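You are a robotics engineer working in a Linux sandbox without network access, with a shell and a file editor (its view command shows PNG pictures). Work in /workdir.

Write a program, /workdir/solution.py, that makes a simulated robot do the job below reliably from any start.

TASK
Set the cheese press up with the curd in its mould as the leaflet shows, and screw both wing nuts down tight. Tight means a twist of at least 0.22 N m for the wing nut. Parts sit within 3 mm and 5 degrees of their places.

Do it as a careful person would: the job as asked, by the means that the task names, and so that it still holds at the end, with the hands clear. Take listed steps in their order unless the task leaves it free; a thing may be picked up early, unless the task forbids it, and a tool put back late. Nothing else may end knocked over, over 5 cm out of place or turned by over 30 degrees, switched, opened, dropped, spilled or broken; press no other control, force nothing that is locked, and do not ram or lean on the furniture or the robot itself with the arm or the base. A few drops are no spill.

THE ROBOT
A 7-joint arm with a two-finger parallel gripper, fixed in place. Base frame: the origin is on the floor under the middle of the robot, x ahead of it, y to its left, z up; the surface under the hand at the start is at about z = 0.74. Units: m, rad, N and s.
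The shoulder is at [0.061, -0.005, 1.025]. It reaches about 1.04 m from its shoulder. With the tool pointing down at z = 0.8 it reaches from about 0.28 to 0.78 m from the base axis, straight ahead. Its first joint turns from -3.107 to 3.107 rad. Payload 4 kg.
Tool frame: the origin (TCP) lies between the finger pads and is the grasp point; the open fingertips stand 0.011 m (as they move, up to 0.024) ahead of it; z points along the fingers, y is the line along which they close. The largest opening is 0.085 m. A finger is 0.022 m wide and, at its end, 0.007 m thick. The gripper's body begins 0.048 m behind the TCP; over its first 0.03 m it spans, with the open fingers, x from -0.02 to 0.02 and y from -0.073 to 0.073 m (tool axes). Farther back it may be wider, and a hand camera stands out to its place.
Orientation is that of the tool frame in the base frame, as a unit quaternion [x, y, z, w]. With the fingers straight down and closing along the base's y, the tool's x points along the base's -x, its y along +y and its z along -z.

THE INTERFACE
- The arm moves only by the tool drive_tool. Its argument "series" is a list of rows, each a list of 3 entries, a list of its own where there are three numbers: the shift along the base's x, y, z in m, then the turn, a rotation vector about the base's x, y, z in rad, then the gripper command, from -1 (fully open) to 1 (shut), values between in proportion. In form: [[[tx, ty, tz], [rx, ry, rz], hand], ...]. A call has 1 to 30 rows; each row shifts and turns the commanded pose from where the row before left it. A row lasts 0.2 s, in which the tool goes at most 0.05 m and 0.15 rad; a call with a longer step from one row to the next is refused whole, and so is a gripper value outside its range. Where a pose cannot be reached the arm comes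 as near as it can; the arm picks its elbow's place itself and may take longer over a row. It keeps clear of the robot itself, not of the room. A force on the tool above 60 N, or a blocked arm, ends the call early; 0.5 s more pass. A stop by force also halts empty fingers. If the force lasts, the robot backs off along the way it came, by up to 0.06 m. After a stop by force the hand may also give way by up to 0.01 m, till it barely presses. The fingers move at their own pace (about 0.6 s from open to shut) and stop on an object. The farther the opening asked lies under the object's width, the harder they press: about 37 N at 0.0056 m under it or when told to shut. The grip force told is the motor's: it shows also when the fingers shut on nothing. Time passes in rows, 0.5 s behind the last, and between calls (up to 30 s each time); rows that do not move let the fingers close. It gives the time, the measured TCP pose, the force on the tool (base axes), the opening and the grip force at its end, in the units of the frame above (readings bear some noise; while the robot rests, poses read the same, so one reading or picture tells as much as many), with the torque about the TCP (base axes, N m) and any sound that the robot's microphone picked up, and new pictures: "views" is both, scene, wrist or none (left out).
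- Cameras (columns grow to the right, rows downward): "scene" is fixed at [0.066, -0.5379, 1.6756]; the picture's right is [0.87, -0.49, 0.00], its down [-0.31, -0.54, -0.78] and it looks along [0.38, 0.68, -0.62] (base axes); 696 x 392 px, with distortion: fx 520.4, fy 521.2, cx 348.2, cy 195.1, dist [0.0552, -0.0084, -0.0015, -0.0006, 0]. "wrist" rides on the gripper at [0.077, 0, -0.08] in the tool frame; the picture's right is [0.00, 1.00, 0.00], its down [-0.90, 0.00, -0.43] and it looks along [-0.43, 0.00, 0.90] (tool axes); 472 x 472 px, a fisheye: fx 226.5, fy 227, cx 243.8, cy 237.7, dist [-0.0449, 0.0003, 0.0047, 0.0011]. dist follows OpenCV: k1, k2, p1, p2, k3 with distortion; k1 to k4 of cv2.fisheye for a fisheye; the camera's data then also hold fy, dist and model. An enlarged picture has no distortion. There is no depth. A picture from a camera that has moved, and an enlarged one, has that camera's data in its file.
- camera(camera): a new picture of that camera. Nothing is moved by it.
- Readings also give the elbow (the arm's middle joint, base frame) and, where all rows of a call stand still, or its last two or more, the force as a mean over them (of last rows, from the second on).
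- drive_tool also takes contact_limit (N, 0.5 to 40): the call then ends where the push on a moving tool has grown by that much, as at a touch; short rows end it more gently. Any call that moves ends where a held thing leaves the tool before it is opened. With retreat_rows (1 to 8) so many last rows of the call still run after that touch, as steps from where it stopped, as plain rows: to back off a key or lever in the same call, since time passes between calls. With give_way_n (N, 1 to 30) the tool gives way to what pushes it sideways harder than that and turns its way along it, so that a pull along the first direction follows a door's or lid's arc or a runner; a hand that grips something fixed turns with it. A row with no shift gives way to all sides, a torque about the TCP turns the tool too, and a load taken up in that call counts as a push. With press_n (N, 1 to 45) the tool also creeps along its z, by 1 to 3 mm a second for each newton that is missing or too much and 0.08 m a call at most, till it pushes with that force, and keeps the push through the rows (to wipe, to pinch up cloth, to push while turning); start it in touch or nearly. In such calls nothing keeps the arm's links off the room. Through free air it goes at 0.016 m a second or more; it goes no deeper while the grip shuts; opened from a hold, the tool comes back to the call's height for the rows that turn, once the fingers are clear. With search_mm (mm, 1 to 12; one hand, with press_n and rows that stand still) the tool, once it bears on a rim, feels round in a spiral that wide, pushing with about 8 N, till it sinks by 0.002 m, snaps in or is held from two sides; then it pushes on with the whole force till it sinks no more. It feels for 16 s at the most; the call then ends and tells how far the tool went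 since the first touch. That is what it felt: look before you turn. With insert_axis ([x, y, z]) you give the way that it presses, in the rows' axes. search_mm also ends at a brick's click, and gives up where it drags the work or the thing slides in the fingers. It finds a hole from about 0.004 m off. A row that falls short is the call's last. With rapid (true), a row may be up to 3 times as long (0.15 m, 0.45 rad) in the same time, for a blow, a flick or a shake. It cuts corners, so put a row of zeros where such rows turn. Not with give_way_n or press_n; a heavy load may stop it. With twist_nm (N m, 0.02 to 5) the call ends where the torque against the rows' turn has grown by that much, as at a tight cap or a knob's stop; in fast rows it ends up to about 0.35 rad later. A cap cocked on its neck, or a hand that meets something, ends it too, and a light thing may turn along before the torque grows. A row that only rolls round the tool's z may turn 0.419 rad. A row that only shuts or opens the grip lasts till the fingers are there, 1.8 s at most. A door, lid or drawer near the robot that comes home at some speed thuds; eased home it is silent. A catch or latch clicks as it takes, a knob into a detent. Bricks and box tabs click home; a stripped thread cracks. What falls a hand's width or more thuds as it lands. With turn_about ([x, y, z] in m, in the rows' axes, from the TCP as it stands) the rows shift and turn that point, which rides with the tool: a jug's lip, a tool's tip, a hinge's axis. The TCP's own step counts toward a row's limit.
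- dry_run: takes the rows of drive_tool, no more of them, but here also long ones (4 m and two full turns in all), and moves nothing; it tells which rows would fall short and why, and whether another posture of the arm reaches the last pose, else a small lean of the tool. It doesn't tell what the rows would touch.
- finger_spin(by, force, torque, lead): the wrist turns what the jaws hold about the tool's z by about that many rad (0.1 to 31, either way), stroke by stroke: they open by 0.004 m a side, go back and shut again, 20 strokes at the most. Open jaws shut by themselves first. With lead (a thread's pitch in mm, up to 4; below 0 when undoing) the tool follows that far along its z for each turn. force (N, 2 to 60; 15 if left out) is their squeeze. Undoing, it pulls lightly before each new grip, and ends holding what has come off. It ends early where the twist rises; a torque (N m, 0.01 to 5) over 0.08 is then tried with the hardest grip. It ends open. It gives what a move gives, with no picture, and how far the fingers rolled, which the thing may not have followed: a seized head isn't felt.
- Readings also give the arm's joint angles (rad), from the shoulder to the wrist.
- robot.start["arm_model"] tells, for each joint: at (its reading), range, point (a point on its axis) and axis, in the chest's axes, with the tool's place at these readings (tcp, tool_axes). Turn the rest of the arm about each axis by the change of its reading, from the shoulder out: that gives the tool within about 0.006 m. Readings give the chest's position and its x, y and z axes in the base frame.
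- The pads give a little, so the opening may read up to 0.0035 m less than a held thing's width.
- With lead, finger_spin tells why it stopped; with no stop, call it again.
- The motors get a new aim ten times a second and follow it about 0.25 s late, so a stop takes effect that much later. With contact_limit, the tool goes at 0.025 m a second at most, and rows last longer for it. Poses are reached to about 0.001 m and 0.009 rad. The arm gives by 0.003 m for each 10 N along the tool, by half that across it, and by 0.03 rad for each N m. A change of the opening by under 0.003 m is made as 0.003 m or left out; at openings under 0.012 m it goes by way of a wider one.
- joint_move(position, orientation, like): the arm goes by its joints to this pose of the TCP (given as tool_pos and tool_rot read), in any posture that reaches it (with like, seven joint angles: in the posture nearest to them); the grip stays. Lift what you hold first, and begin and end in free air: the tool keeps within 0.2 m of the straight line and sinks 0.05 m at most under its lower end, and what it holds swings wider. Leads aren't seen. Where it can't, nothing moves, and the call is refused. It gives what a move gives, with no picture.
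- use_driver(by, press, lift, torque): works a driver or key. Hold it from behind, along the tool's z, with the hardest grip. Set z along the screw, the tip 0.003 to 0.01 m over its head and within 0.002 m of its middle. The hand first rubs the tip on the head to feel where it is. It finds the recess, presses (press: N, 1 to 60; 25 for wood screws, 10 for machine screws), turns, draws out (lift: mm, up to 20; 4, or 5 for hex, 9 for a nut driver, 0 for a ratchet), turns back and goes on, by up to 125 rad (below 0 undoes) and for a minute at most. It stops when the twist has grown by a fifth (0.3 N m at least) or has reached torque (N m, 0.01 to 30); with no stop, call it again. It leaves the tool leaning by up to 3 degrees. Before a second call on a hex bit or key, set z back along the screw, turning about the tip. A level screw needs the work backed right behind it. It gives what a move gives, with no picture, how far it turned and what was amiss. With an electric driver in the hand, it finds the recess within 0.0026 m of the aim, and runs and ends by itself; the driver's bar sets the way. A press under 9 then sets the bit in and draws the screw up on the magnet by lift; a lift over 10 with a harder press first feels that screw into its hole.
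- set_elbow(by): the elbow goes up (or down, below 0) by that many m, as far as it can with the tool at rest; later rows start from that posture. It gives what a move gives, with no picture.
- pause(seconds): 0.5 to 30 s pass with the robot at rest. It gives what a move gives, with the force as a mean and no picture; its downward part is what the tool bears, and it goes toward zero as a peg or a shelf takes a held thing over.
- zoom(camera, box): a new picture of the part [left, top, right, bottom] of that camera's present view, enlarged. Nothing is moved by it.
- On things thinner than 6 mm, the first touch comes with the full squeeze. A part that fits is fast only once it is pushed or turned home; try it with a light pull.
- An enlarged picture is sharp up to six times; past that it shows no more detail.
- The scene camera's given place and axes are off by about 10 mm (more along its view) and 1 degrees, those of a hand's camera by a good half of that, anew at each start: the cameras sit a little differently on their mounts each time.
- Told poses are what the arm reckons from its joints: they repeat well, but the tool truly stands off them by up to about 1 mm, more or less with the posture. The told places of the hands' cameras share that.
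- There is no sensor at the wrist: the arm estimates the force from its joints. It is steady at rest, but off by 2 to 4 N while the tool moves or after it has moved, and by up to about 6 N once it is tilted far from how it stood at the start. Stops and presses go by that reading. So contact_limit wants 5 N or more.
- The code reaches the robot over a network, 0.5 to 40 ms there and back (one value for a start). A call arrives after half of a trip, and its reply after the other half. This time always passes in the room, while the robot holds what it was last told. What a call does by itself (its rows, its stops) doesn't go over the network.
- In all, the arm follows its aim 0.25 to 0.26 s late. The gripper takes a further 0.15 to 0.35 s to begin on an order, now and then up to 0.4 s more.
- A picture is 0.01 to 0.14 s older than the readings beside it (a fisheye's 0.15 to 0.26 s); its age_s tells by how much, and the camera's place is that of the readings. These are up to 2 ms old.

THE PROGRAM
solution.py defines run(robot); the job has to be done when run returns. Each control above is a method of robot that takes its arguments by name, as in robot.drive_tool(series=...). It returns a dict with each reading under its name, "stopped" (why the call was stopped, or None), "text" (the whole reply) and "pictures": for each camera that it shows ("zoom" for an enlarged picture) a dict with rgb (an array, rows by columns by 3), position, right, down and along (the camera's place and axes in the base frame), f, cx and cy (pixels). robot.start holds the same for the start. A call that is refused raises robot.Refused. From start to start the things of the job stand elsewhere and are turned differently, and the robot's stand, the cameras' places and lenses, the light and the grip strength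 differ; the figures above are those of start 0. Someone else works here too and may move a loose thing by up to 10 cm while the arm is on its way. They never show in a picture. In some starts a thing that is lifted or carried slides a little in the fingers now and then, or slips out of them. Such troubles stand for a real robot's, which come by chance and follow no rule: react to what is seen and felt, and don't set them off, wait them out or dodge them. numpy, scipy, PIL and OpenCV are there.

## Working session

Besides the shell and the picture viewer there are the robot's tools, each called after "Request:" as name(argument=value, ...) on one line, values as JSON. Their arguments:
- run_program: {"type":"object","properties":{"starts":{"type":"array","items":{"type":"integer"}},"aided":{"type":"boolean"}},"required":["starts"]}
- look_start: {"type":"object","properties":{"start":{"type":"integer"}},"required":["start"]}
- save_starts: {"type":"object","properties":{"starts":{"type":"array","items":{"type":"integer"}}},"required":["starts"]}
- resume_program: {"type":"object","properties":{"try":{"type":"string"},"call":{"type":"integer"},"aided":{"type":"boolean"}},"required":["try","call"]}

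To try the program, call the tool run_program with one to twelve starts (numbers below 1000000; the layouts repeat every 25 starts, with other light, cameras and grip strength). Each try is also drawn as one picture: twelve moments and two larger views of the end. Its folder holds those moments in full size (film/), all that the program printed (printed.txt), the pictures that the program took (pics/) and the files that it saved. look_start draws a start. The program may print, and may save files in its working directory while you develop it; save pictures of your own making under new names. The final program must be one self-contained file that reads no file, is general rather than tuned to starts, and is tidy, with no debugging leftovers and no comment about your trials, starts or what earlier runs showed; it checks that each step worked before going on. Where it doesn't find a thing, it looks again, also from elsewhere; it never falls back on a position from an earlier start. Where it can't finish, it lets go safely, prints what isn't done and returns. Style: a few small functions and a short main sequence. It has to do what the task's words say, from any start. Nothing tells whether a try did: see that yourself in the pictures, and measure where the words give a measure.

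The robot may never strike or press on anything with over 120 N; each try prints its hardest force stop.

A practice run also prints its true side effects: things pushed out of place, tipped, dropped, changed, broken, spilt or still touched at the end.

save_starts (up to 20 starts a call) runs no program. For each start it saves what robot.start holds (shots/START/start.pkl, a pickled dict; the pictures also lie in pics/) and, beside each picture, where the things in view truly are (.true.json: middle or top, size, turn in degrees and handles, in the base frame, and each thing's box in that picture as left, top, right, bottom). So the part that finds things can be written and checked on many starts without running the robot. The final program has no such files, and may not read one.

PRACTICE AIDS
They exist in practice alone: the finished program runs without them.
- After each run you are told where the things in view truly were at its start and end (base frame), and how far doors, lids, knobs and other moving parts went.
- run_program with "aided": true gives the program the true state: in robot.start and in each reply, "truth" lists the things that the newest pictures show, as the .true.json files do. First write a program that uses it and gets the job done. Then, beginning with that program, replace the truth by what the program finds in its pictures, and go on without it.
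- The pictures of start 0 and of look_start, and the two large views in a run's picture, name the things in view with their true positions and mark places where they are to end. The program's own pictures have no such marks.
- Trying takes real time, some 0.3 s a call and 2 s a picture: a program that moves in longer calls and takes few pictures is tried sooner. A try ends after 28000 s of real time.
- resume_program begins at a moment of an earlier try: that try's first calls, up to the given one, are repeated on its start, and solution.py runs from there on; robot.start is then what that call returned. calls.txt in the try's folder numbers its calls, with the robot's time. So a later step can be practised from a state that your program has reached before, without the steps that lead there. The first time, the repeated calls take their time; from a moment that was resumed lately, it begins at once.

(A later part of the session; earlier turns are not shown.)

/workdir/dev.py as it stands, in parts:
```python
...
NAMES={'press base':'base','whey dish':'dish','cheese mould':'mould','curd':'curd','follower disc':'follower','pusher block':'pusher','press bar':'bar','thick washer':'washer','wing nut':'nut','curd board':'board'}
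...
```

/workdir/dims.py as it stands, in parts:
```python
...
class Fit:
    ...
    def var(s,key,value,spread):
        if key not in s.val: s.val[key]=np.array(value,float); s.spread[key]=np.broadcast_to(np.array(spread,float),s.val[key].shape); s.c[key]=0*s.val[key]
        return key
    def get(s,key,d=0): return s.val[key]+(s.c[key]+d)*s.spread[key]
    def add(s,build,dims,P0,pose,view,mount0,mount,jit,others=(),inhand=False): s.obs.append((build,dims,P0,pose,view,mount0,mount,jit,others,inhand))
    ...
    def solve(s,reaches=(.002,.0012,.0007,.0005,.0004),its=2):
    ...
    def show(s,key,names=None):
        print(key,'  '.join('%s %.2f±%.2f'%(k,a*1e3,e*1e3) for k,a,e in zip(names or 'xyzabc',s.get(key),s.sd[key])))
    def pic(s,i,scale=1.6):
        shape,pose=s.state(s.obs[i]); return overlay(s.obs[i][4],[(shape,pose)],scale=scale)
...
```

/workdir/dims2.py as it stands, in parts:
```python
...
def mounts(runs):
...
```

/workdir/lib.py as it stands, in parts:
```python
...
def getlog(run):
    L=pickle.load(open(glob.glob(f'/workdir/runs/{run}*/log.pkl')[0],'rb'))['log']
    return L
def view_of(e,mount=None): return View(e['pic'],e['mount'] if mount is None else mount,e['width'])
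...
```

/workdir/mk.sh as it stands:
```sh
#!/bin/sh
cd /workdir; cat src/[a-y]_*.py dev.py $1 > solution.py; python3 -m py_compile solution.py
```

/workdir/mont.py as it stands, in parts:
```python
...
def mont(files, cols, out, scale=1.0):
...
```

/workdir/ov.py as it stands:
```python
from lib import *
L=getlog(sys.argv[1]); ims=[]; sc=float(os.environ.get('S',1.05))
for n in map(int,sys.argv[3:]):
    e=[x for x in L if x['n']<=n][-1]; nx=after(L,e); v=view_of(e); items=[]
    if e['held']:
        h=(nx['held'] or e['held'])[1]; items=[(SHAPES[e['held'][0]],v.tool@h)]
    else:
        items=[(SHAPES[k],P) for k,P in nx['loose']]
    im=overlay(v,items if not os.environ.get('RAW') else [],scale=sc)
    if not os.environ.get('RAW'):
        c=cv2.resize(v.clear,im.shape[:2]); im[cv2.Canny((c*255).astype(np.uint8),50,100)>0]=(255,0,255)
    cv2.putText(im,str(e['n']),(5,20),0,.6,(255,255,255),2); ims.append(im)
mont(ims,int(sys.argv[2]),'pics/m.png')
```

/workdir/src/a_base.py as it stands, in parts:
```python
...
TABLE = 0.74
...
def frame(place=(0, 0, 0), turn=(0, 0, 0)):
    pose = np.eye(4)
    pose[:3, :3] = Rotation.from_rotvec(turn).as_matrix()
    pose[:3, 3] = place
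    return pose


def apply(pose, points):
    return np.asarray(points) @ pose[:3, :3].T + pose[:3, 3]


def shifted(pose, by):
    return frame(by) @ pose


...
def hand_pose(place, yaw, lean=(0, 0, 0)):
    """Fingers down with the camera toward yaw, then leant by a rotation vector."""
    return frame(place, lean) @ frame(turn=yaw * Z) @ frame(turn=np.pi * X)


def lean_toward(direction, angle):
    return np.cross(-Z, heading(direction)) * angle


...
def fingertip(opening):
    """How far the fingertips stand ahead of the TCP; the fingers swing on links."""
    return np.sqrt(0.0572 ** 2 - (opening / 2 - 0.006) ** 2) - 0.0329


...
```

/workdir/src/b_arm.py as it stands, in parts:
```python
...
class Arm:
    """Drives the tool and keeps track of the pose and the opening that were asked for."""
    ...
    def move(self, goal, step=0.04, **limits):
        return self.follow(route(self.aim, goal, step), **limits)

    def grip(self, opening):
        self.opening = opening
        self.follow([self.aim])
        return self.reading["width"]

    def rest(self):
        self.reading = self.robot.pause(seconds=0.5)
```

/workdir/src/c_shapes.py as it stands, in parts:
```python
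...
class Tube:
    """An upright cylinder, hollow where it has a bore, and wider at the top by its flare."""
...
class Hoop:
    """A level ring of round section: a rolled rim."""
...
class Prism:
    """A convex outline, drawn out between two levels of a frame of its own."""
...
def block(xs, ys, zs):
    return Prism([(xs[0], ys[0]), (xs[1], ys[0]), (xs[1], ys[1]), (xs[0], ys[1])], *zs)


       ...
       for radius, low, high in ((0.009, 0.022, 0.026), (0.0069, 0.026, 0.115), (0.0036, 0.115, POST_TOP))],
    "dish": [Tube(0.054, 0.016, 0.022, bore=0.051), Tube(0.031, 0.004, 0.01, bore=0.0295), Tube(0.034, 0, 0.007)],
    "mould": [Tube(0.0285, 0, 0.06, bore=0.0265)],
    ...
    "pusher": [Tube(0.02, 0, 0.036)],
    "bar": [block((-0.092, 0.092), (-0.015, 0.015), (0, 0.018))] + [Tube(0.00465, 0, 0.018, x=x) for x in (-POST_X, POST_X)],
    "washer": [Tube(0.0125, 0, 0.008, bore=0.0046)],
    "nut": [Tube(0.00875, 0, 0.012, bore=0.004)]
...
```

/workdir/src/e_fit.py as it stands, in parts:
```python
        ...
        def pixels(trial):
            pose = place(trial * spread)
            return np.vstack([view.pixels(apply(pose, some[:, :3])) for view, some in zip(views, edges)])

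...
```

View /workdir/pics/m.png

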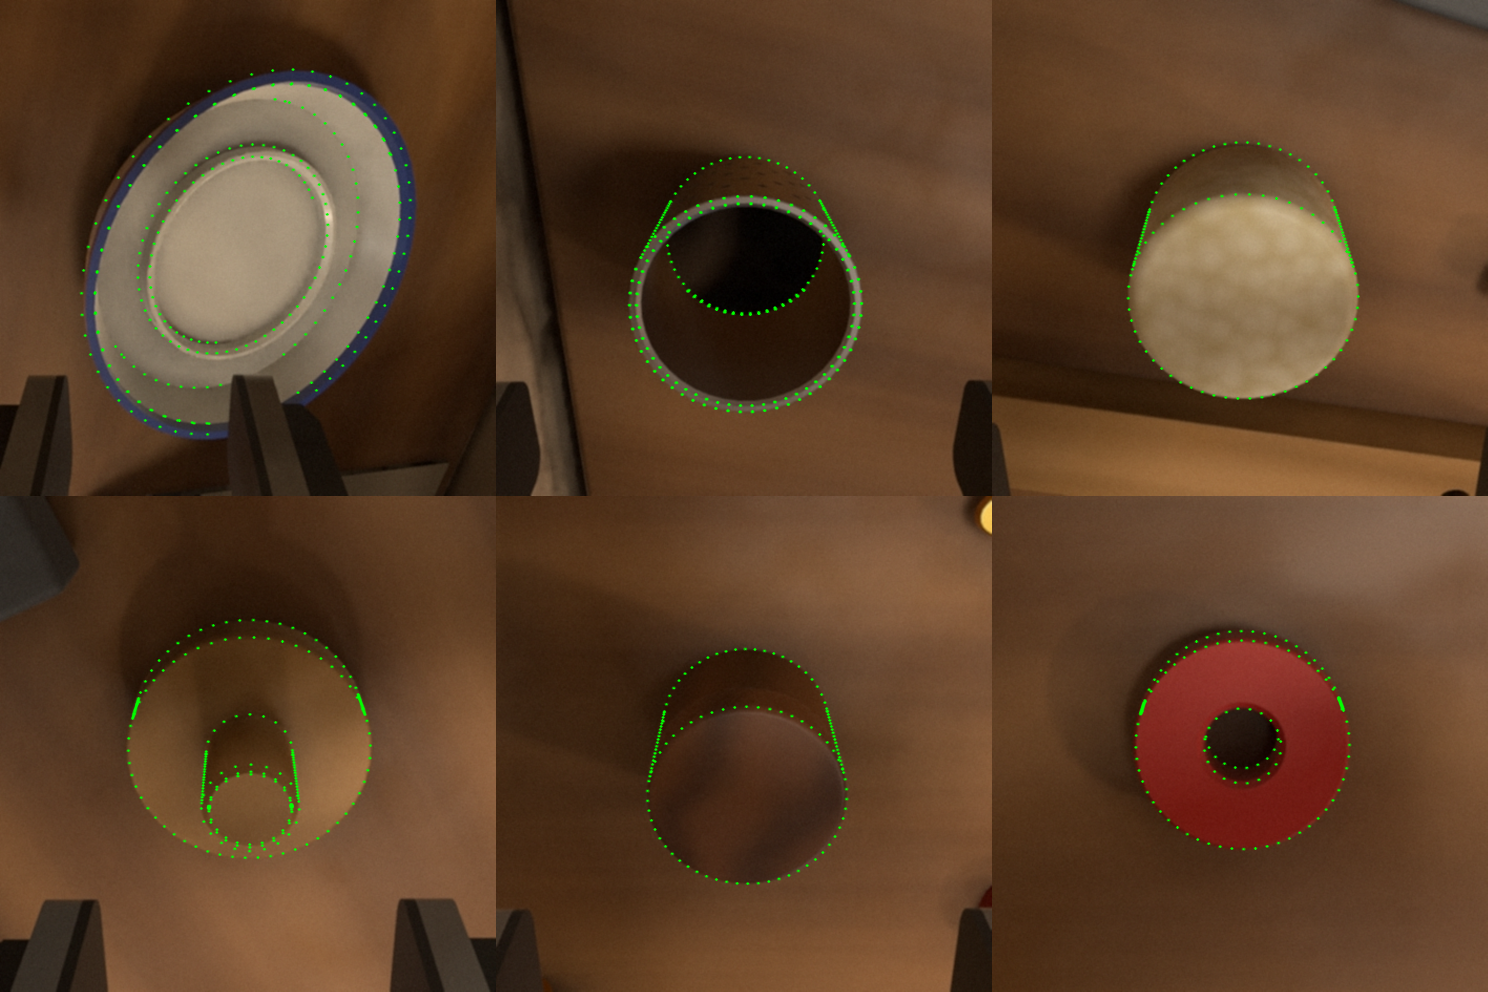

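```bash
cd /workdir; for r in 010 011 012; do echo == $r; cut -c1-330 runs/${r}_start3/printed.txt | tail -22; done; tail -30 exp.py | cut -c1-220
```

```text
== 010
   T wing nut [0.532, 0.2, 0.9] 23.0 0 [0.888, 0.911]
drive_tool {} | p: [0.5319, 0.2002, 0.9183] force: [-0.4, -1.6, 0.9] torque: [0.31, 0.0, 0.11] width: 0.0547 g: 0.0
drive_tool {} | p: [0.532, 0.2003, 0.9182] force: [0.1, -1.3, 0.1] torque: [0.27, 0.07, 0.08] width: 0.042 g: 25.9
   T press base [0.538, 0.272, 0.816] -95.0 0 [0.74, 0.892]
   T wing nut [0.532, 0.2, 0.9] 23.0 0 [0.888, 0.911]
finger_spin {'by': 12.56, 'force': 15, 'torque': 0.3, 'lead': 1.25} | p: [0.5324, 0.2003, 0.9167] force: [-0.3, -2.4, 0.4] torque: [0.4, 0.05, -0.04] width: 0.062 g: 0.1 fingers rolled: 12.566 strokes: 6
314.8 [0.569, 0.609, 0.283, 1.456, -0.178, 1.117, -1.419]
   T press base [0.538, 0.272, 0.816] -95.0 0 [0.74, 0.892]
   T wing nut [0.532, 0.2, 0.897] 23.0 0 [0.886, 0.909]
finger_spin {'by': 12.56, 'force': 15, 'torque': 0.3, 'lead': 1.25} | p: [0.5324, 0.2001, 0.9155] force: [0.5, -2.4, 2.3] torque: [0.45, 0.13, 0.01] width: 0.062 g: 0.0 fingers rolled: 12.566 strokes: 6
377.7 [0.586, 0.609, 0.312, 1.463, -0.197, 1.11, -1.4]
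   T press base [0.538, 0.272, 0.816] -95.0 0 [0.74, 0.892]
   T wing nut [0.532, 0.2, 0.895] 24.0 0 [0.883, 0.906]
finger_spin {'by': 12.56, 'force': 15, 'torque': 0.3, 'lead': 1.25} | p: [0.5323, 0.2004, 0.9141] force: [0.0, -0.3, 0.4] torque: [0.18, 0.12, 0.06] width: 0.062 g: 0.1 fingers rolled: 12.566 strokes: 6
439.4 [0.586, 0.613, 0.309, 1.459, -0.194, 1.114, -1.401]
   T press base [0.538, 0.272, 0.816] -95.0 0 [0.74, 0.892]
   T wing nut [0.532, 0.2, 0.892] 24.0 0 [0.881, 0.904]
finger_spin {'by': 12.56, 'force': 15, 'torque': 0.3, 'lead': 1.25} | p: [0.5324, 0.1999, 0.9155] force: [0.0, -0.7, 0.9] torque: [0.11, 0.06, 0.02] width: 0.062 g: 0.0 fingers rolled: 0.942 strokes: 3 stopped: the twist at the wrist rose to the torque asked for
463.0 [0.597, 0.613, 0.339, 1.464, -0.222, 1.115, -1.52]
   T press base [0.538, 0.272, 0.816] -95.0 0 [0.74, 0.892]
   T wing nut [0.532, 0.2, 0.892] 15.0 0 [0.881, 0.904]
shot 0 on [171, 212, 314, 355] (472, 472, 3) 639.7
== 011
-74.8 [0.11, 0.07, 0.02] [0.1, -0.7, 0.8] 0.062 None [] [([0.538, 0.272, 0.816], -95.0), ([0.532, 0.2, 0.892], 15.0)]
-74.8 [-0.02, 0.33, 0.03] [0.6, -0.6, 1.3] 0.042 None [] [([0.538, 0.272, 0.816], -95.0), ([0.532, 0.2, 0.892], 15.0)]
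-76.7 [0.07, 0.28, 0.22] [0.6, -0.4, 0.7] 0.042 None [] [([0.538, 0.272, 0.816], -95.0), ([0.532, 0.2, 0.892], 14.0)]
-79.1 [0.12, -0.13, 0.34] [-1.4, -0.6, 2.5] 0.042 None [] [([0.538, 0.272, 0.816], -95.0), ([0.532, 0.2, 0.892], 13.0)]
-81.4 [0.35, 0.23, 0.25] [1.3, -2.0, 2.1] 0.042 None [] [([0.538, 0.272, 0.816], -95.0), ([0.532, 0.2, 0.892], 12.0)]
-83.5 [0.19, 0.34, 0.35] [-0.1, -0.9, 2.9] 0.042 None [] [([0.538, 0.272, 0.816], -95.0), ([0.532, 0.2, 0.892], 12.0)]
-86.0 [0.16, -0.26, 0.2] [-0.5, -1.0, 1.9] 0.042 None [] [([0.538, 0.272, 0.816], -95.0), ([0.532, 0.2, 0.892], 12.0)]
-88.3 [0.18, -0.25, 0.11] [0.5, -0.9, 2.3] 0.042 None [] [([0.538, 0.272, 0.816], -95.0), ([0.532, 0.2, 0.892], 11.0)]
-90.6 [0.21, 0.08, 0.19] [-0.3, -1.6, 1.3] 0.042 None [] [([0.538, 0.272, 0.816], -95.0), ([0.532, 0.2, 0.892], 11.0)]
-93.0 [0.15, 0.14, 0.19] [0.8, 0.0, 0.7] 0.0416 None [] [([0.538, 0.272, 0.816], -95.0), ([0.532, 0.2, 0.892], 11.0)]
-95.5 [0.23, 0.11, 0.13] [-0.7, -1.8, 0.0] 0.0412 None [] [([0.538, 0.272, 0.816], -95.0), ([0.532, 0.2, 0.892], 11.0)]
-97.9 [0.31, -0.02, 0.17] [-0.5, -1.2, -0.8] 0.0407 None [] [([0.538, 0.272, 0.816], -95.0), ([0.532, 0.2, 0.892], 11.0)]
-100.2 [0.26, -0.15, 0.07] [0.1, -0.8, -0.6] 0.0405 None [] [([0.538, 0.272, 0.816], -95.0), ([0.532, 0.2, 0.892], 11.0)]
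-102.7 [0.14, 0.23, -0.09] [-1.1, -1.1, 1.4] 0.04 None [] [([0.538, 0.272, 0.816], -95.0), ([0.532, 0.2, 0.892], 11.0)]
-105.0 [0.32, -0.29, -0.09] [-2.7, -2.0, -0.2] 0.0392 None [] [([0.538, 0.272, 0.816], -95.0), ([0.532, 0.2, 0.892], 11.0)]
-107.1 [0.09, 0.05, -0.09] [-1.4, -0.6, 0.2] 0.0388 None [] [([0.538, 0.272, 0.816], -95.0), ([0.532, 0.2, 0.892], 11.0)]
-109.5 [0.26, 0.12, -0.13] [-1.4, -2.0, 0.7] 0.0379 None [] [([0.538, 0.272, 0.816], -95.0), ([0.532, 0.2, 0.892], 11.0)]
-111.9 [0.32, -0.12, -0.19] [-0.8, -1.7, -0.1] 0.0372 None [] [([0.538, 0.272, 0.816], -95.0), ([0.532, 0.2, 0.892], 12.0)]
-111.5 [0.41, -0.08, -0.08] [-0.6, -2.6, 0.0] 0.0601 None [] [([0.538, 0.272, 0.816], -95.0), ([0.532, 0.2, 0.892], 12.0)]
== 012
11.9 [0.19, -0.06, 0.25] [-0.8, -1.9, 3.1] 0.0168 None [] [([0.538, 0.272, 0.816], -95.0), ([0.532, 0.2, 0.892], 15.0)]
8.5 [0.19, 0.12, 0.27] [0.5, -1.0, 2.3] 0.0172 None [] [([0.538, 0.272, 0.816], -95.0), ([0.532, 0.2, 0.892], 15.0)]
4.9 [0.21, 0.06, 0.15] [-0.4, -1.0, 2.0] 0.0176 None [] [([0.538, 0.272, 0.816], -95.0), ([0.532, 0.2, 0.892], 15.0)]
1.4 [0.25, 0.17, 0.16] [-0.2, -1.7, 2.2] 0.0176 None [] [([0.538, 0.272, 0.816], -95.0), ([0.532, 0.2, 0.892], 15.0)]
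-2.2 [0.34, -0.11, 0.23] [-1.5, -1.5, 2.6] 0.0181 None [] [([0.538, 0.272, 0.816], -95.0), ([0.532, 0.2, 0.892], 15.0)]
-5.4 [0.07, -0.01, 0.19] [0.0, -1.5, 2.7] 0.0181 None [] [([0.538, 0.272, 0.816], -95.0), ([0.532, 0.2, 0.892], 15.0)]
-9.3 [0.2, -0.11, 0.08] [-1.6, -2.7, 2.0] 0.0181 None [] [([0.538, 0.272, 0.816], -95.0), ([0.532, 0.2, 0.892], 15.0)]
-12.6 [0.39, -0.12, 0.03] [-1.2, -2.0, 0.9] 0.0181 None [] [([0.538, 0.272, 0.816], -95.0), ([0.532, 0.2, 0.892], 15.0)]
-15.6 [0.3, -0.15, 0.32] [-2.2, -2.2, 0.6] 0.0181 None [] [([0.538, 0.272, 0.816], -95.0), ([0.532, 0.2, 0.892], 15.0)]
-19.0 [-0.06, 0.03, 0.31] [-1.4, -0.3, -0.6] 0.0181 None [] [([0.538, 0.272, 0.816], -95.0), ([0.532, 0.2, 0.892], 12.0)]
-22.3 [0.0, 0.07, 0.39] [-1.3, -0.7, 0.5] 0.0181 None [] [([0.538, 0.272, 0.816], -95.0), ([0.532, 0.2, 0.892], 9.0)]
-25.7 [0.01, -0.43, 0.55] [-3.1, -0.5, 0.6] 0.0181 None [] [([0.538, 0.272, 0.816], -95.0), ([0.532, 0.2, 0.892], 6.0)]
-29.0 [0.07, 0.06, 0.62] [-1.0, -1.8, -0.1] 0.0181 None [] [([0.538, 0.272, 0.816], -95.0), ([0.532, 0.2, 0.892], 3.0)]
-32.3 [0.16, -0.16, 0.65] [-0.8, -1.2, 0.6] 0.0183 None [] [([0.538, 0.272, 0.816], -95.0), ([0.532, 0.2, 0.892], 0.0)]
-35.6 [0.27, 0.18, 0.75] [0.2, -2.1, 0.2] 0.0183 None [] [([0.538, 0.272, 0.816], -95.0), ([0.531, 0.2, 0.892], -3.0)]
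-39.2 [0.14, 0.57, 0.73] [-0.6, 1.1, 1.1] 0.0183 None [] [([0.538, 0.272, 0.816], -96.0), ([0.531, 0.2, 0.892], -6.0)]
-42.3 [0.19, 0.36, 0.86] [-2.3, 0.9, 1.9] 0.0188 None [] [([0.538, 0.272, 0.816], -96.0), ([0.531, 0.2, 0.892], -9.0)]
-45.3 [0.07, 0.03, 0.95] [-3.8, 1.4, 3.1] 0.0188 None [] [([0.538, 0.272, 0.816], -96.0), ([0.531, 0.2, 0.892], -12.0)]
-49.2 [0.35, -0.39, 0.69] [-2.7, 2.3, 2.3] 0.0188 None [] [([0.542, 0.274, 0.816], -99.0), ([0.531, 0.202, 0.892], -16.0)]
-52.5 [0.19, -0.15, 0.83] [-4.2, 3.0, 2.2] 0.0188 None [] [([0.544, 0.273, 0.816], -101.0), ([0.531, 0.202, 0.892], -19.0)]
shot 1 on [172, 213, 315, 355] (472, 472, 3) 639.7
-52.0 [0.16, -0.04, 0.06] [-0.8, -1.2, 1.1] 0.0596 None [] [([0.544, 0.273, 0.816], -101.0), ([0.531, 0.202, 0.892], -19.0)]


def run(robot):
    import pickle
    np.set_printoptions(precision=4, suppress=True)
    arm=Arm(robot); eye=Eye(robot,arm); L={}
    sc=robot.start['pictures']['scene']; c=sc['position']+sc['along']*(TABLE-sc['position'][2])/sc['along'][2]
    az=bearing(c); S=SHOULDER*[1,1,0]; out=[]
    def mv(T):
        w=arm.move(T); e=arm.pose[:3,3]-T[:3,3]
        out.append(f"{w or ''}{np.round(e*1e3,1)}")
    def keep(k,v): L.setdefault(k,[]).append(v.raw)
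    def station(r,b,side=0): mv(hand_pose(S+(r-.035)*heading(b)+side*heading(b+np.pi/2)+1.07*Z,b,lean_toward(b,.445)))
    station(.52,az); keep('first',eye.zoom(np.array([0,-.3]),.75))
    T=[t for t in robot.start['truth'] if t['name']=='press base'][0]; P=np.array(T['centre']); P[2]=.76; b=bearing(P)
    for r,db in ((.43,-.33),(.62,-.27),(.62,.25),(.43,.3)):
        station(r,b+db); keep('survey',eye.zoom(np.array([0,-.2]),.55))
        if r>.5:
            L.setdefault('fish',[]).append(robot.camera(camera='wrist')['pictures']['wrist']); keep('wide',eye.zoom(np.array([0,-.5]),1.2))
            station(r,b+db,-.03*np.sign(db))
            L['fish'].append(robot.camera(camera='wrist')['pictures']['wrist']); keep('wide',eye.zoom(np.array([0,-.5]),1.2))
    for roll,lean,D in ((0,.3,.2),(-1.7,.3,.21),(1.5,.3,.21),(2.6,.3,.23)):
        H=hand_pose(P,b+roll,lean_toward(b,lean))@frame(-D*Z); mv(H)
        keep('base',eye.look(P+.02*Z,.115))
    H=hand_pose(S+.5*heading(b)+1.0*Z,b+1); mv(H)
    for k in range(3): mv(H)
    for d in (.001,.001,.0005,.0005): H=shifted(H,[d,-d,0]); mv(H)
    print(' '.join(out))
    L['truth']=robot.start['truth']
    pickle.dump(L,open('data.pkl','wb'))
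```

```bash
cd /workdir; python3 - <<'EOF'
s=open('src/c_shapes.py').read()
a=s.index('    "dish": [Tube'); b=s.index('    "bar": [')
s=s[:a]+'''    "dish": [Hoop(0.053, 0.0203, 0.0017), Hoop(0.0315, 0.0076, 0.0016), Tube(0.046, 0.0045, 0.0073),
             Tube(0.0465, 0.004, 0.02, bore=0.0445, flare=0.0075)],
    "mould": [Hoop(0.0278, 0.061, 0.001), Tube(0.0285, 0, 0.061, bore=0.0269)],
    "curd": [Tube(0.0244, 0, 0.038)],
    "follower": [Tube(0.0251, 0, 0.012), Tube(0.009, 0.012, 0.035), Tube(0.0076, 0.035, 0.0363)],
    "pusher": [Tube(0.0197, 0, 0.036)],
'''+s[b:]
s=s.replace('Tube(0.0125, 0, 0.008, bore=0.0046)','Tube(0.0129, 0, 0.008, bore=0.0047)')
open('src/c_shapes.py','w').write(s)
EOF
python3 dims2.py 016 bar; python3 ov.py 016_start28 3 57 133 162 191 223 283
```

```text
4 bar hx 91.99±0.20  hy 14.94±0.05  lo -0.05±0.60  h 18.15±0.40  b 4.73±0.05  px 72.07±0.17
```

View /workdir/pics/m.png

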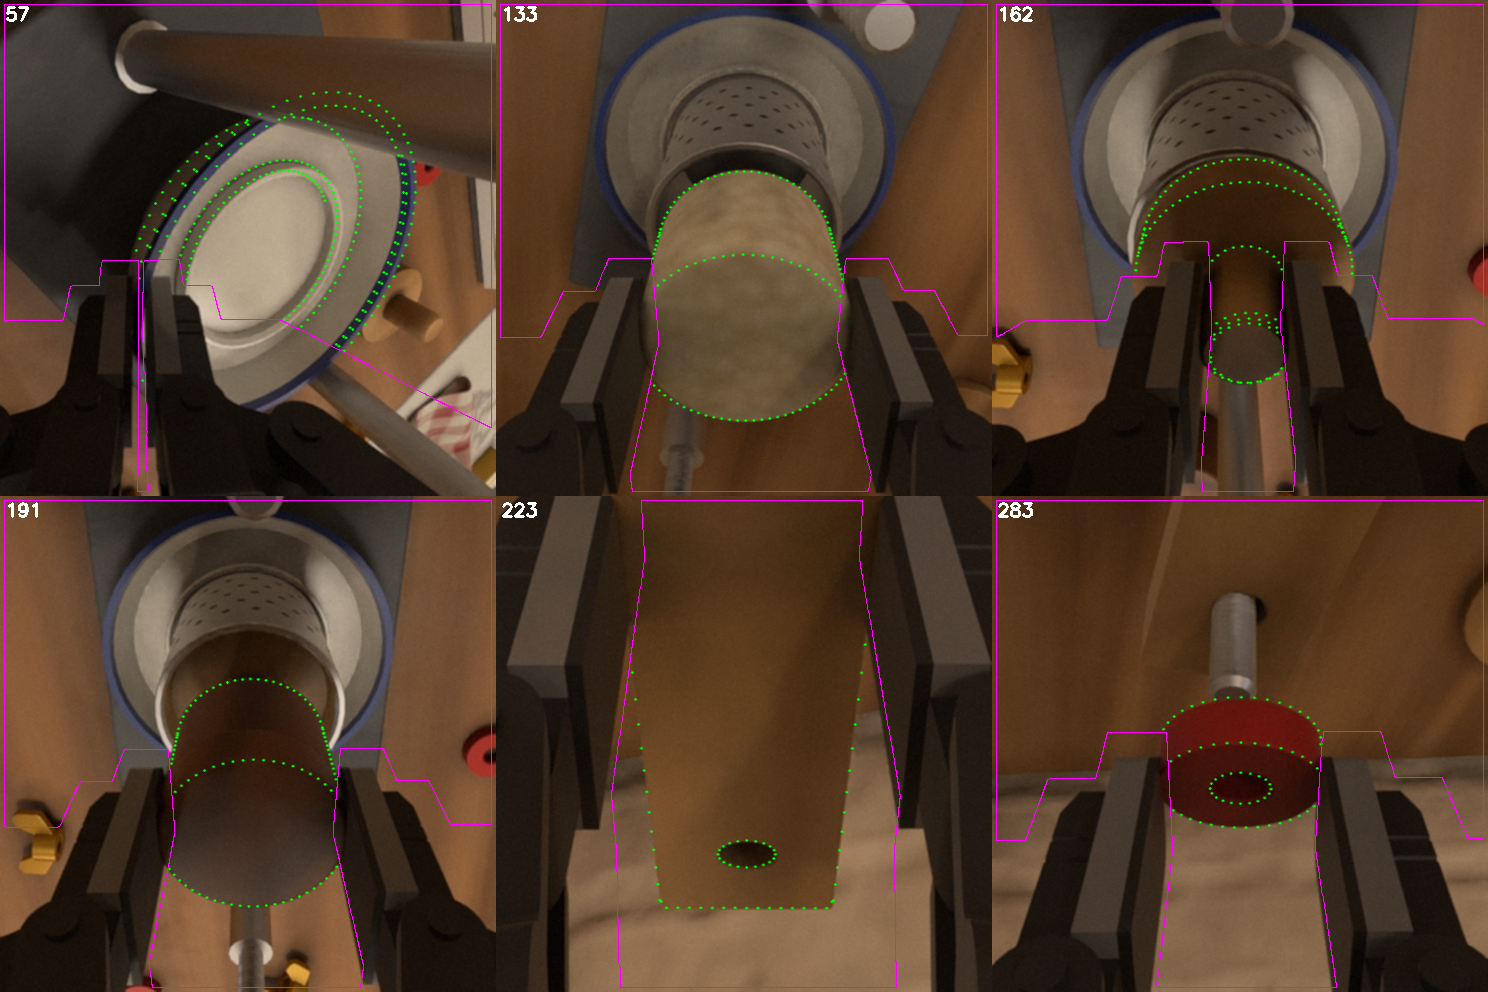

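```bash
cd /workdir; cat > dims3.py <<'EOF'
from dims2 import *
M=mounts(['016']); L=getlog('016'); ims=[]
for n in (45,63,74,110,133,150,162,191,283):
    e=[x for x in L if x['n']==n][0]; v=view_of(e,M['016']); v.clear[3:-3,3:-3]=1; w=e['width']; tip=fingertip(w)
    def pads(hx,yi,th,dt,ln): return [block((-hx,hx),(s*(w/2+yi),s*(w/2+yi+th)),(tip+dt-ln,tip+dt)) for s in(-1,1)]
    im=v.raw['rgb'][...,::-1].copy(); im=(255*(im/255.)**.55).astype(np.uint8)
    def draw(solid,col):
        cv2.polylines(im,[cv2.convexHull((v.pixels(apply(v.tool,np.vstack(solid.rings)))*16).astype(np.int32))],True,col,1,cv2.LINE_AA,4)
    for s in pads(.011,0,.007,-.0008,.0375): draw(s,(0,255,0))
    half=w/2
    for side in(-1,1):
        draw(block((-.0065,.0065),(side*(half+.005),side*(half+.0145)),(tip-.038,tip-.009)),(0,255,255))
        draw(Prism([(side*(half+.005),tip-.038),(side*(half+.024),tip-.038),(side*.06,-.07),(side*.06,-.085),(side*.008,-.085)],-.0135,.0135,frame(turn=np.ones(3)*2*np.pi/3**1.5)),(255,0,255))
    cv2.putText(im,'%d %.1f'%(n,w*1e3),(5,20),0,.6,(255,255,255),2); ims.append(im[150:])
mont(ims,3,'pics/m.png')
EOF
python3 dims3.py
```

```text
(no output)
```

View /workdir/pics/m.png

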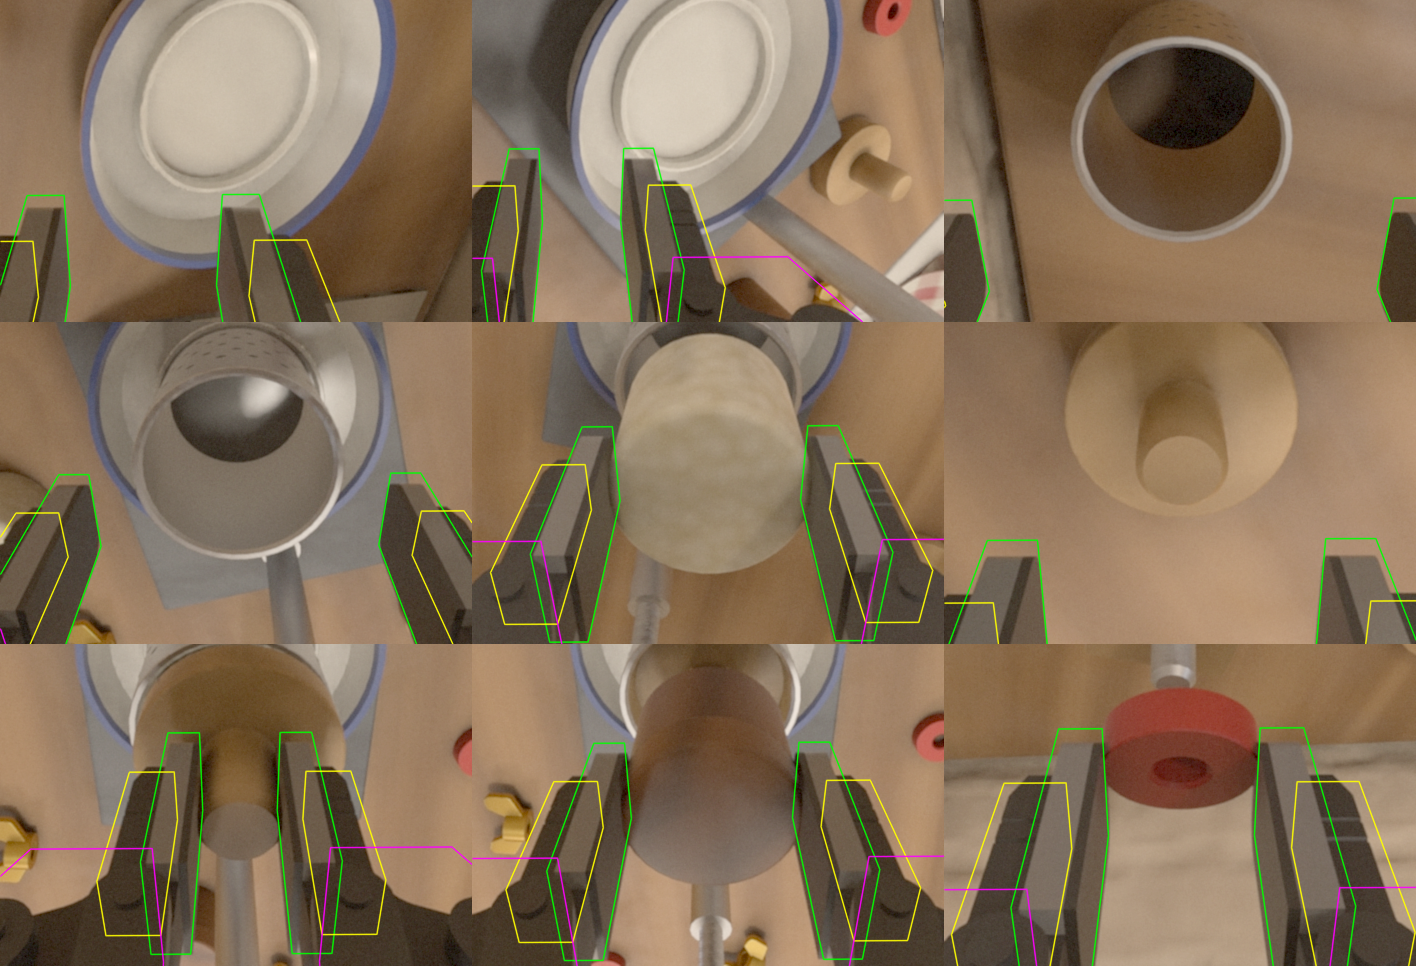

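```bash
cd /workdir; cat > dims3.py <<'EOF'
from dims2 import *
M=mounts(['016']); L=getlog('016'); ims=[]
for n in (45,57,63,110,133,142,162,171,191,200,223,283):
    e=[x for x in L if x['n']==n][0]; v=view_of(e,M['016']); v.clear[3:-3,3:-3]=1; w=e['width']; tip=fingertip(w)
    def pads(hx,yi,th,dt,back): return [block((-hx,hx),(s*(w/2+yi),s*(w/2+yi+th)),(tip+back,tip+dt)) for s in(-1,1)]
    F=Fit(); D=dict(hx=.011,yi=.0005,th=.007,dt=-.004,back=-.038); F.var('d',list(D.values()),[.0001,.001,.001,.003,.003]); F.var('z',np.zeros(6),0); F.var('p',np.zeros(6),[.0005,.0005,0,0,0,0]); F.var('j',np.zeros(6),0)
    F.add(pads,'d',np.eye(4),'p',v,M['016'],'z','j',(),True); F.solve((.002,.0015,.001,.0007,.0005),3); print(n,'w %.1f tip %.1f'%(w*1e3,tip*1e3),F.get('p')[:2]*1e3,end=' '); F.show('d',D)
    v.raw['rgb']=(255*(v.raw['rgb']/255.)**.55).astype(np.uint8); ims.append(F.pic(0,1)[150:])
mont([ims[i] for i in(0,3,4,6,8,11)],3,'pics/m.png')
EOF
python3 dims3.py
```

```text
45 w 30.0 tip 23.6 [-0.11 -0.15] d hx 10.99±0.10  yi -0.38±0.13  th 6.79±0.14  dt -4.83±0.73  back -38.00±3.00
57 w 3.5 tip 24.1 [-0.28 -0.13] d hx 10.93±0.08  yi -0.13±0.05  th 6.64±0.10  dt -4.36±0.63  back -38.28±0.37
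63 w 19.9 tip 24.2 [-0.17 -0.14] d hx 10.97±0.10  yi -0.04±0.08  th 6.59±0.11  dt -4.67±0.71  back -38.54±0.47
110 w 70.6 tip 16.2 [-0.23 -0.14] d hx 10.97±0.09  yi -0.21±0.22  th 6.57±0.15  dt -4.59±0.59  back -38.42±0.38
133 w 45.2 tip 21.8 [-0.15 -0.14] d hx 10.98±0.09  yi -0.14±0.15  th 6.53±0.11  dt -4.54±0.65  back -38.48±0.41
142 w 60.1 tip 19.0 [-0.19 -0.14] d hx 10.99±0.10  yi -1.11±0.27  th 7.52±0.25  dt -4.54±0.70  back -38.00±3.00
162 w 17.9 tip 24.2 [-0.18 -0.11] d hx 10.96±0.08  yi 1.00±0.08  th 5.08±0.10  dt -4.31±0.64  back -38.42±0.39
171 w 26.1 tip 23.9 [-0.09 -0.09] d hx 11.00±0.10  yi -0.52±0.16  th 6.88±0.21  dt -4.86±0.75  back -38.00±3.00
191 w 39.8 tip 22.6 [-0.12 -0.14] d hx 10.98±0.08  yi 0.71±0.14  th 5.03±0.10  dt -4.86±0.61  back -38.37±0.37
200 w 52.3 tip 20.6 [-0.17 -0.14] d hx 10.99±0.10  yi -1.03±0.22  th 7.42±0.19  dt -4.77±0.71  back -38.00±3.00
223 w 30.0 tip 23.6 [-0.4  -0.14] d hx 10.95±0.08  yi -0.37±0.10  th 6.59±0.11  dt -9.08±0.90  back -38.17±0.37
283 w 25.4 tip 23.9 [-0.15 -0.15] d hx 10.98±0.09  yi -0.62±0.10  th 6.59±0.11  dt -4.62±0.70  back -38.48±0.46
```

View /workdir/pics/m.png

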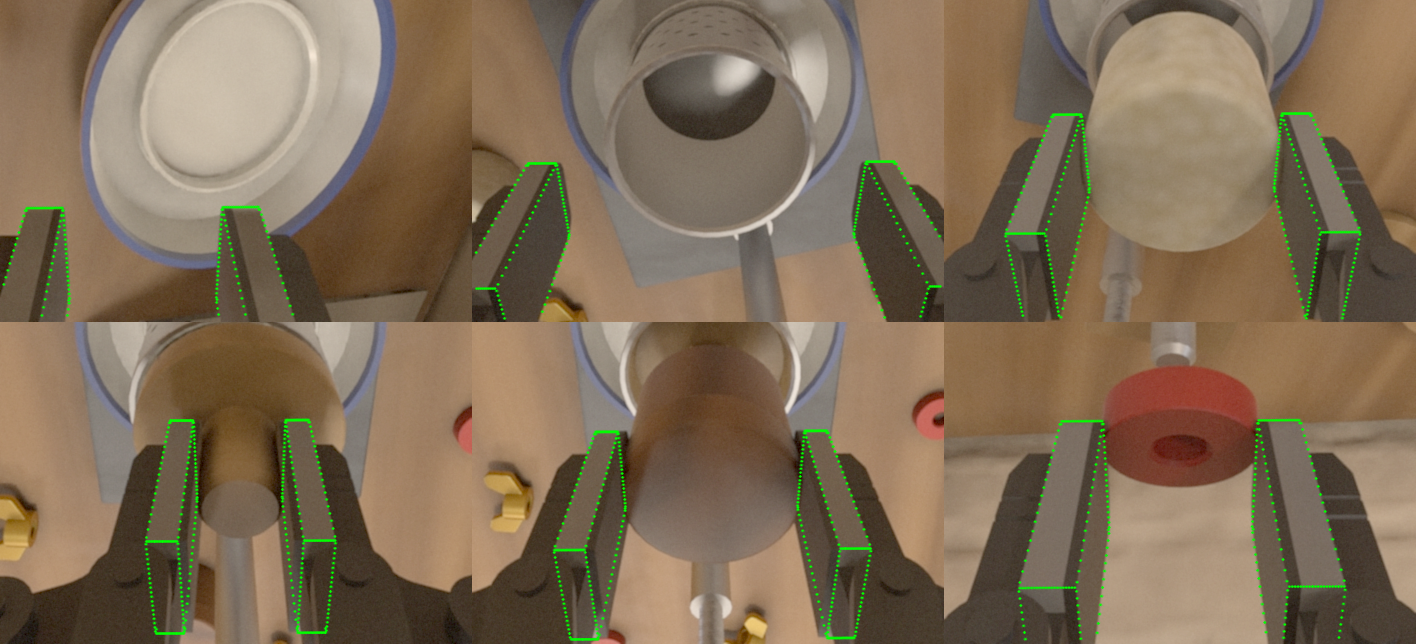

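```bash
cd /workdir; cat > /tmp/e1.py <<'EOF'

def run(robot):
    arm=Arm(robot); P=[np.array(t['centre']) for t in robot.start['truth'] if t['name'] in NAMES]
    spots=[np.array([x,y,0]) for x in np.arange(.4,.6,.02) for y in np.arange(-.1,.4,.02)]
    s=max(spots,key=lambda s:min(np.linalg.norm((s-p)[:2]) for p in P if True)-.3*np.linalg.norm(s[:2]-[.45,.2]))
    print(s,min(np.linalg.norm((s-p)[:2]) for p in P))
    for w,pitch in((.025,0),(.085,0),(.025,.5)):
        arm.grip(w); H=lambda h: hand_pose(s+(TABLE+h)*Z,0,lean_toward(0,pitch))@frame(-fingertip(w)*Z)
        arm.move(shifted(H(.012+.011*np.sin(pitch)),.1*Z)); arm.move(H(.012+.011*np.sin(pitch))); arm.rest(); f0=arm.reading['wrist_force'][2]
        why=arm.move(H(-.012),.001,contact_limit=7); arm.rest()
        low=apply(arm.pose,[[x,0,fingertip(w)] for x in(-.011,.011)])[:,2].min()
        print(w,pitch,why,'model tip over table %.2f'%((low-TABLE)*1e3),'force',arm.reading['wrist_force'][2]-f0,'aim',(arm.aim-arm.pose)[2,3])
        arm.move(H(.03))
EOF
./mk.sh /tmp/e1.py
```

```text
(no output)
```

Request:
run_program(starts=[3], aided=true)

```text
start 3: the program ran to its end; ended at 33 s after 21 calls; force stops 0; side effects: none; picture: runs/017_start3/film.png
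truly, at the start (base frame, m): press base middle [0.538, 0.272, 0.816], turned -95.0 degrees; whey dish middle [0.723, 0.544, 0.751], turned 171.0 degrees; cheese mould middle [0.527, 0.546, 0.77], turned 35.0 degrees; curd middle [0.408, 0.247, 0.759], turned -4.0 degrees; follower disc middle [0.602, 0.125, 0.758], turned -12.0 degrees; pusher block middle [0.498, 0.098, 0.758], turned -154.0 degrees; press bar middle [0.347, 0.247, 0.749], turned 92.0 degrees; thick washer middle [0.654, 0.195, 0.744], turned -173.0 degrees; thick washer middle [0.446, 0.023, 0.744], turned 180.0 degrees; wing nut middle [0.414, 0.16, 0.748], turned -100.0 degrees; wing nut middle [0.542, 0.03, 0.748], turned -133.0 degrees; curd board middle [0.383, 0.45, 0.744], turned 90.0 degrees
truly, at the end (base frame, m): press base middle [0.538, 0.272, 0.816], turned -95.0 degrees; whey dish middle [0.723, 0.544, 0.751], turned 171.0 degrees; cheese mould middle [0.527, 0.546, 0.77], turned 35.0 degrees; curd middle [0.408, 0.247, 0.759], turned -4.0 degrees; follower disc middle [0.602, 0.125, 0.758], turned -12.0 degrees; pusher block middle [0.498, 0.098, 0.758], turned -154.0 degrees; press bar middle [0.347, 0.247, 0.749], turned 92.0 degrees; thick washer middle [0.654, 0.195, 0.744], turned -173.0 degrees; thick washer middle [0.446, 0.023, 0.744], turned 180.0 degrees; wing nut middle [0.414, 0.16, 0.748], turned -100.0 degrees; wing nut middle [0.542, 0.03, 0.748], turned -133.0 degrees; curd board middle [0.383, 0.45, 0.744], turned 90.0 degrees; cheese press leaflet middle [0.786, 0.239, 0.873], turned -90.0 degrees
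[0.5 0.4 0. ] 0.11759251676871282
0.025 0 stopped in row 11: the force on the tool changed by as much as was asked; the commanded pose now lies on the row's line, as far along as the tool got model tip over table 7.18 force 2.0 aim 9.999999999998899e-05
0.085 0 stopped in row 7: the force on the tool changed by as much as was asked; the commanded pose now lies on the row's line, as far along as the tool got model tip over table 16.12 force -11.8 aim -0.00040000000000006697
0.025 0.5 stopped in row 16: the force on the tool changed by as much as was asked; the commanded pose now lies on the row's line, as far along as the tool got model tip over table 0.32 force -0.6000000000000001 aim 0.0
```

```bash
cd /workdir; sed -i 's/^    print(s,min.*/    s=np.array([.35,.03,0])/; s/((.025,0),(.085,0),(.025,.5))/((.025,0),(.025,0),(.085,0),(.025,.5),(.025,-.5))/; s/print(w,pitch,why,/print(w,pitch,why and why[:20],/; s/why=arm.move(H(-.012),.001,contact_limit=7); arm.rest()/why=arm.move(H(-.012),.0005,contact_limit=8); print(arm.reading["wrist_force"],arm.reading["tool_pos"][2]); arm.rest(); print(arm.reading["tool_pos"][2])/' /tmp/e1.py; ./mk.sh /tmp/e1.py
```

```text
(no output)
```

Request:
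run_program(starts=[3], aided=true)

```text
start 3: the program ran to its end; ended at 71 s after 37 calls; force stops 0; side effects: none; picture: runs/018_start3/film.png
truly, at the start (base frame, m): press base middle [0.538, 0.272, 0.816], turned -95.0 degrees; whey dish middle [0.723, 0.544, 0.751], turned 171.0 degrees; cheese mould middle [0.527, 0.546, 0.77], turned 35.0 degrees; curd middle [0.408, 0.247, 0.759], turned -4.0 degrees; follower disc middle [0.602, 0.125, 0.758], turned -12.0 degrees; pusher block middle [0.498, 0.098, 0.758], turned -154.0 degrees; press bar middle [0.347, 0.247, 0.749], turned 92.0 degrees; thick washer middle [0.654, 0.195, 0.744], turned -173.0 degrees; thick washer middle [0.446, 0.023, 0.744], turned 180.0 degrees; wing nut middle [0.414, 0.16, 0.748], turned -100.0 degrees; wing nut middle [0.542, 0.03, 0.748], turned -133.0 degrees; curd board middle [0.383, 0.45, 0.744], turned 90.0 degrees
truly, at the end (base frame, m): press base middle [0.538, 0.272, 0.816], turned -95.0 degrees; whey dish middle [0.723, 0.544, 0.751], turned 171.0 degrees; cheese mould middle [0.527, 0.546, 0.77], turned 35.0 degrees; curd middle [0.408, 0.247, 0.759], turned -4.0 degrees; press bar middle [0.347, 0.247, 0.749], turned 92.0 degrees; thick washer middle [0.446, 0.023, 0.744], turned 180.0 degrees; wing nut middle [0.414, 0.16, 0.748], turned -100.0 degrees; wing nut middle [0.542, 0.03, 0.748], turned -133.0 degrees; tea towel middle [0.519, -0.157, 0.76], its own corners [[0.36, -0.169, 0.741], [0.51, -0.219, 0.741], [0.615, -0.072, 0.741], [0.563, -0.111, 0.768]], 20% lying open; curd board middle [0.383, 0.45, 0.744], turned 90.0 degrees
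truly, parts that move: blue mailer left inner wall turns from 90 (shut) to 0 (open) degrees: -0 at the start, -0 to -0 on the way, -0 at the end; blue mailer left wall top turns from 90 (shut) to 0 (open) degrees: -0 at the start, -0 to -0 on the way, -0 at the end
[-1.2, -0.4, 1.7] 0.7639
0.7639
0.025 0 stopped in row 28: t model tip over table -0.07 force 1.8 aim 0.0
[-2.3, -0.6, 1.7] 0.764
0.764
0.025 0 stopped in row 30: t model tip over table 0.00 force -0.40000000000000013 aim 0.0
[-0.7, 0.3, 2.4] 0.751
0.7511
0.085 0 stopped in row 30: t model tip over table -0.08 force 0.30000000000000004 aim -9.999999999998899e-05
[-1.2, -1.6, 0.9] 0.7993
0.7992
0.025 0.5 out of reach model tip over table 33.24 force -0.19999999999999996 aim 9.999999999998899e-05
[-1.2, -1.9, 2.5] 0.7664
0.7664
0.025 -0.5 stopped in row 10: t model tip over table 0.13 force 0.9000000000000001 aim 0.0
```

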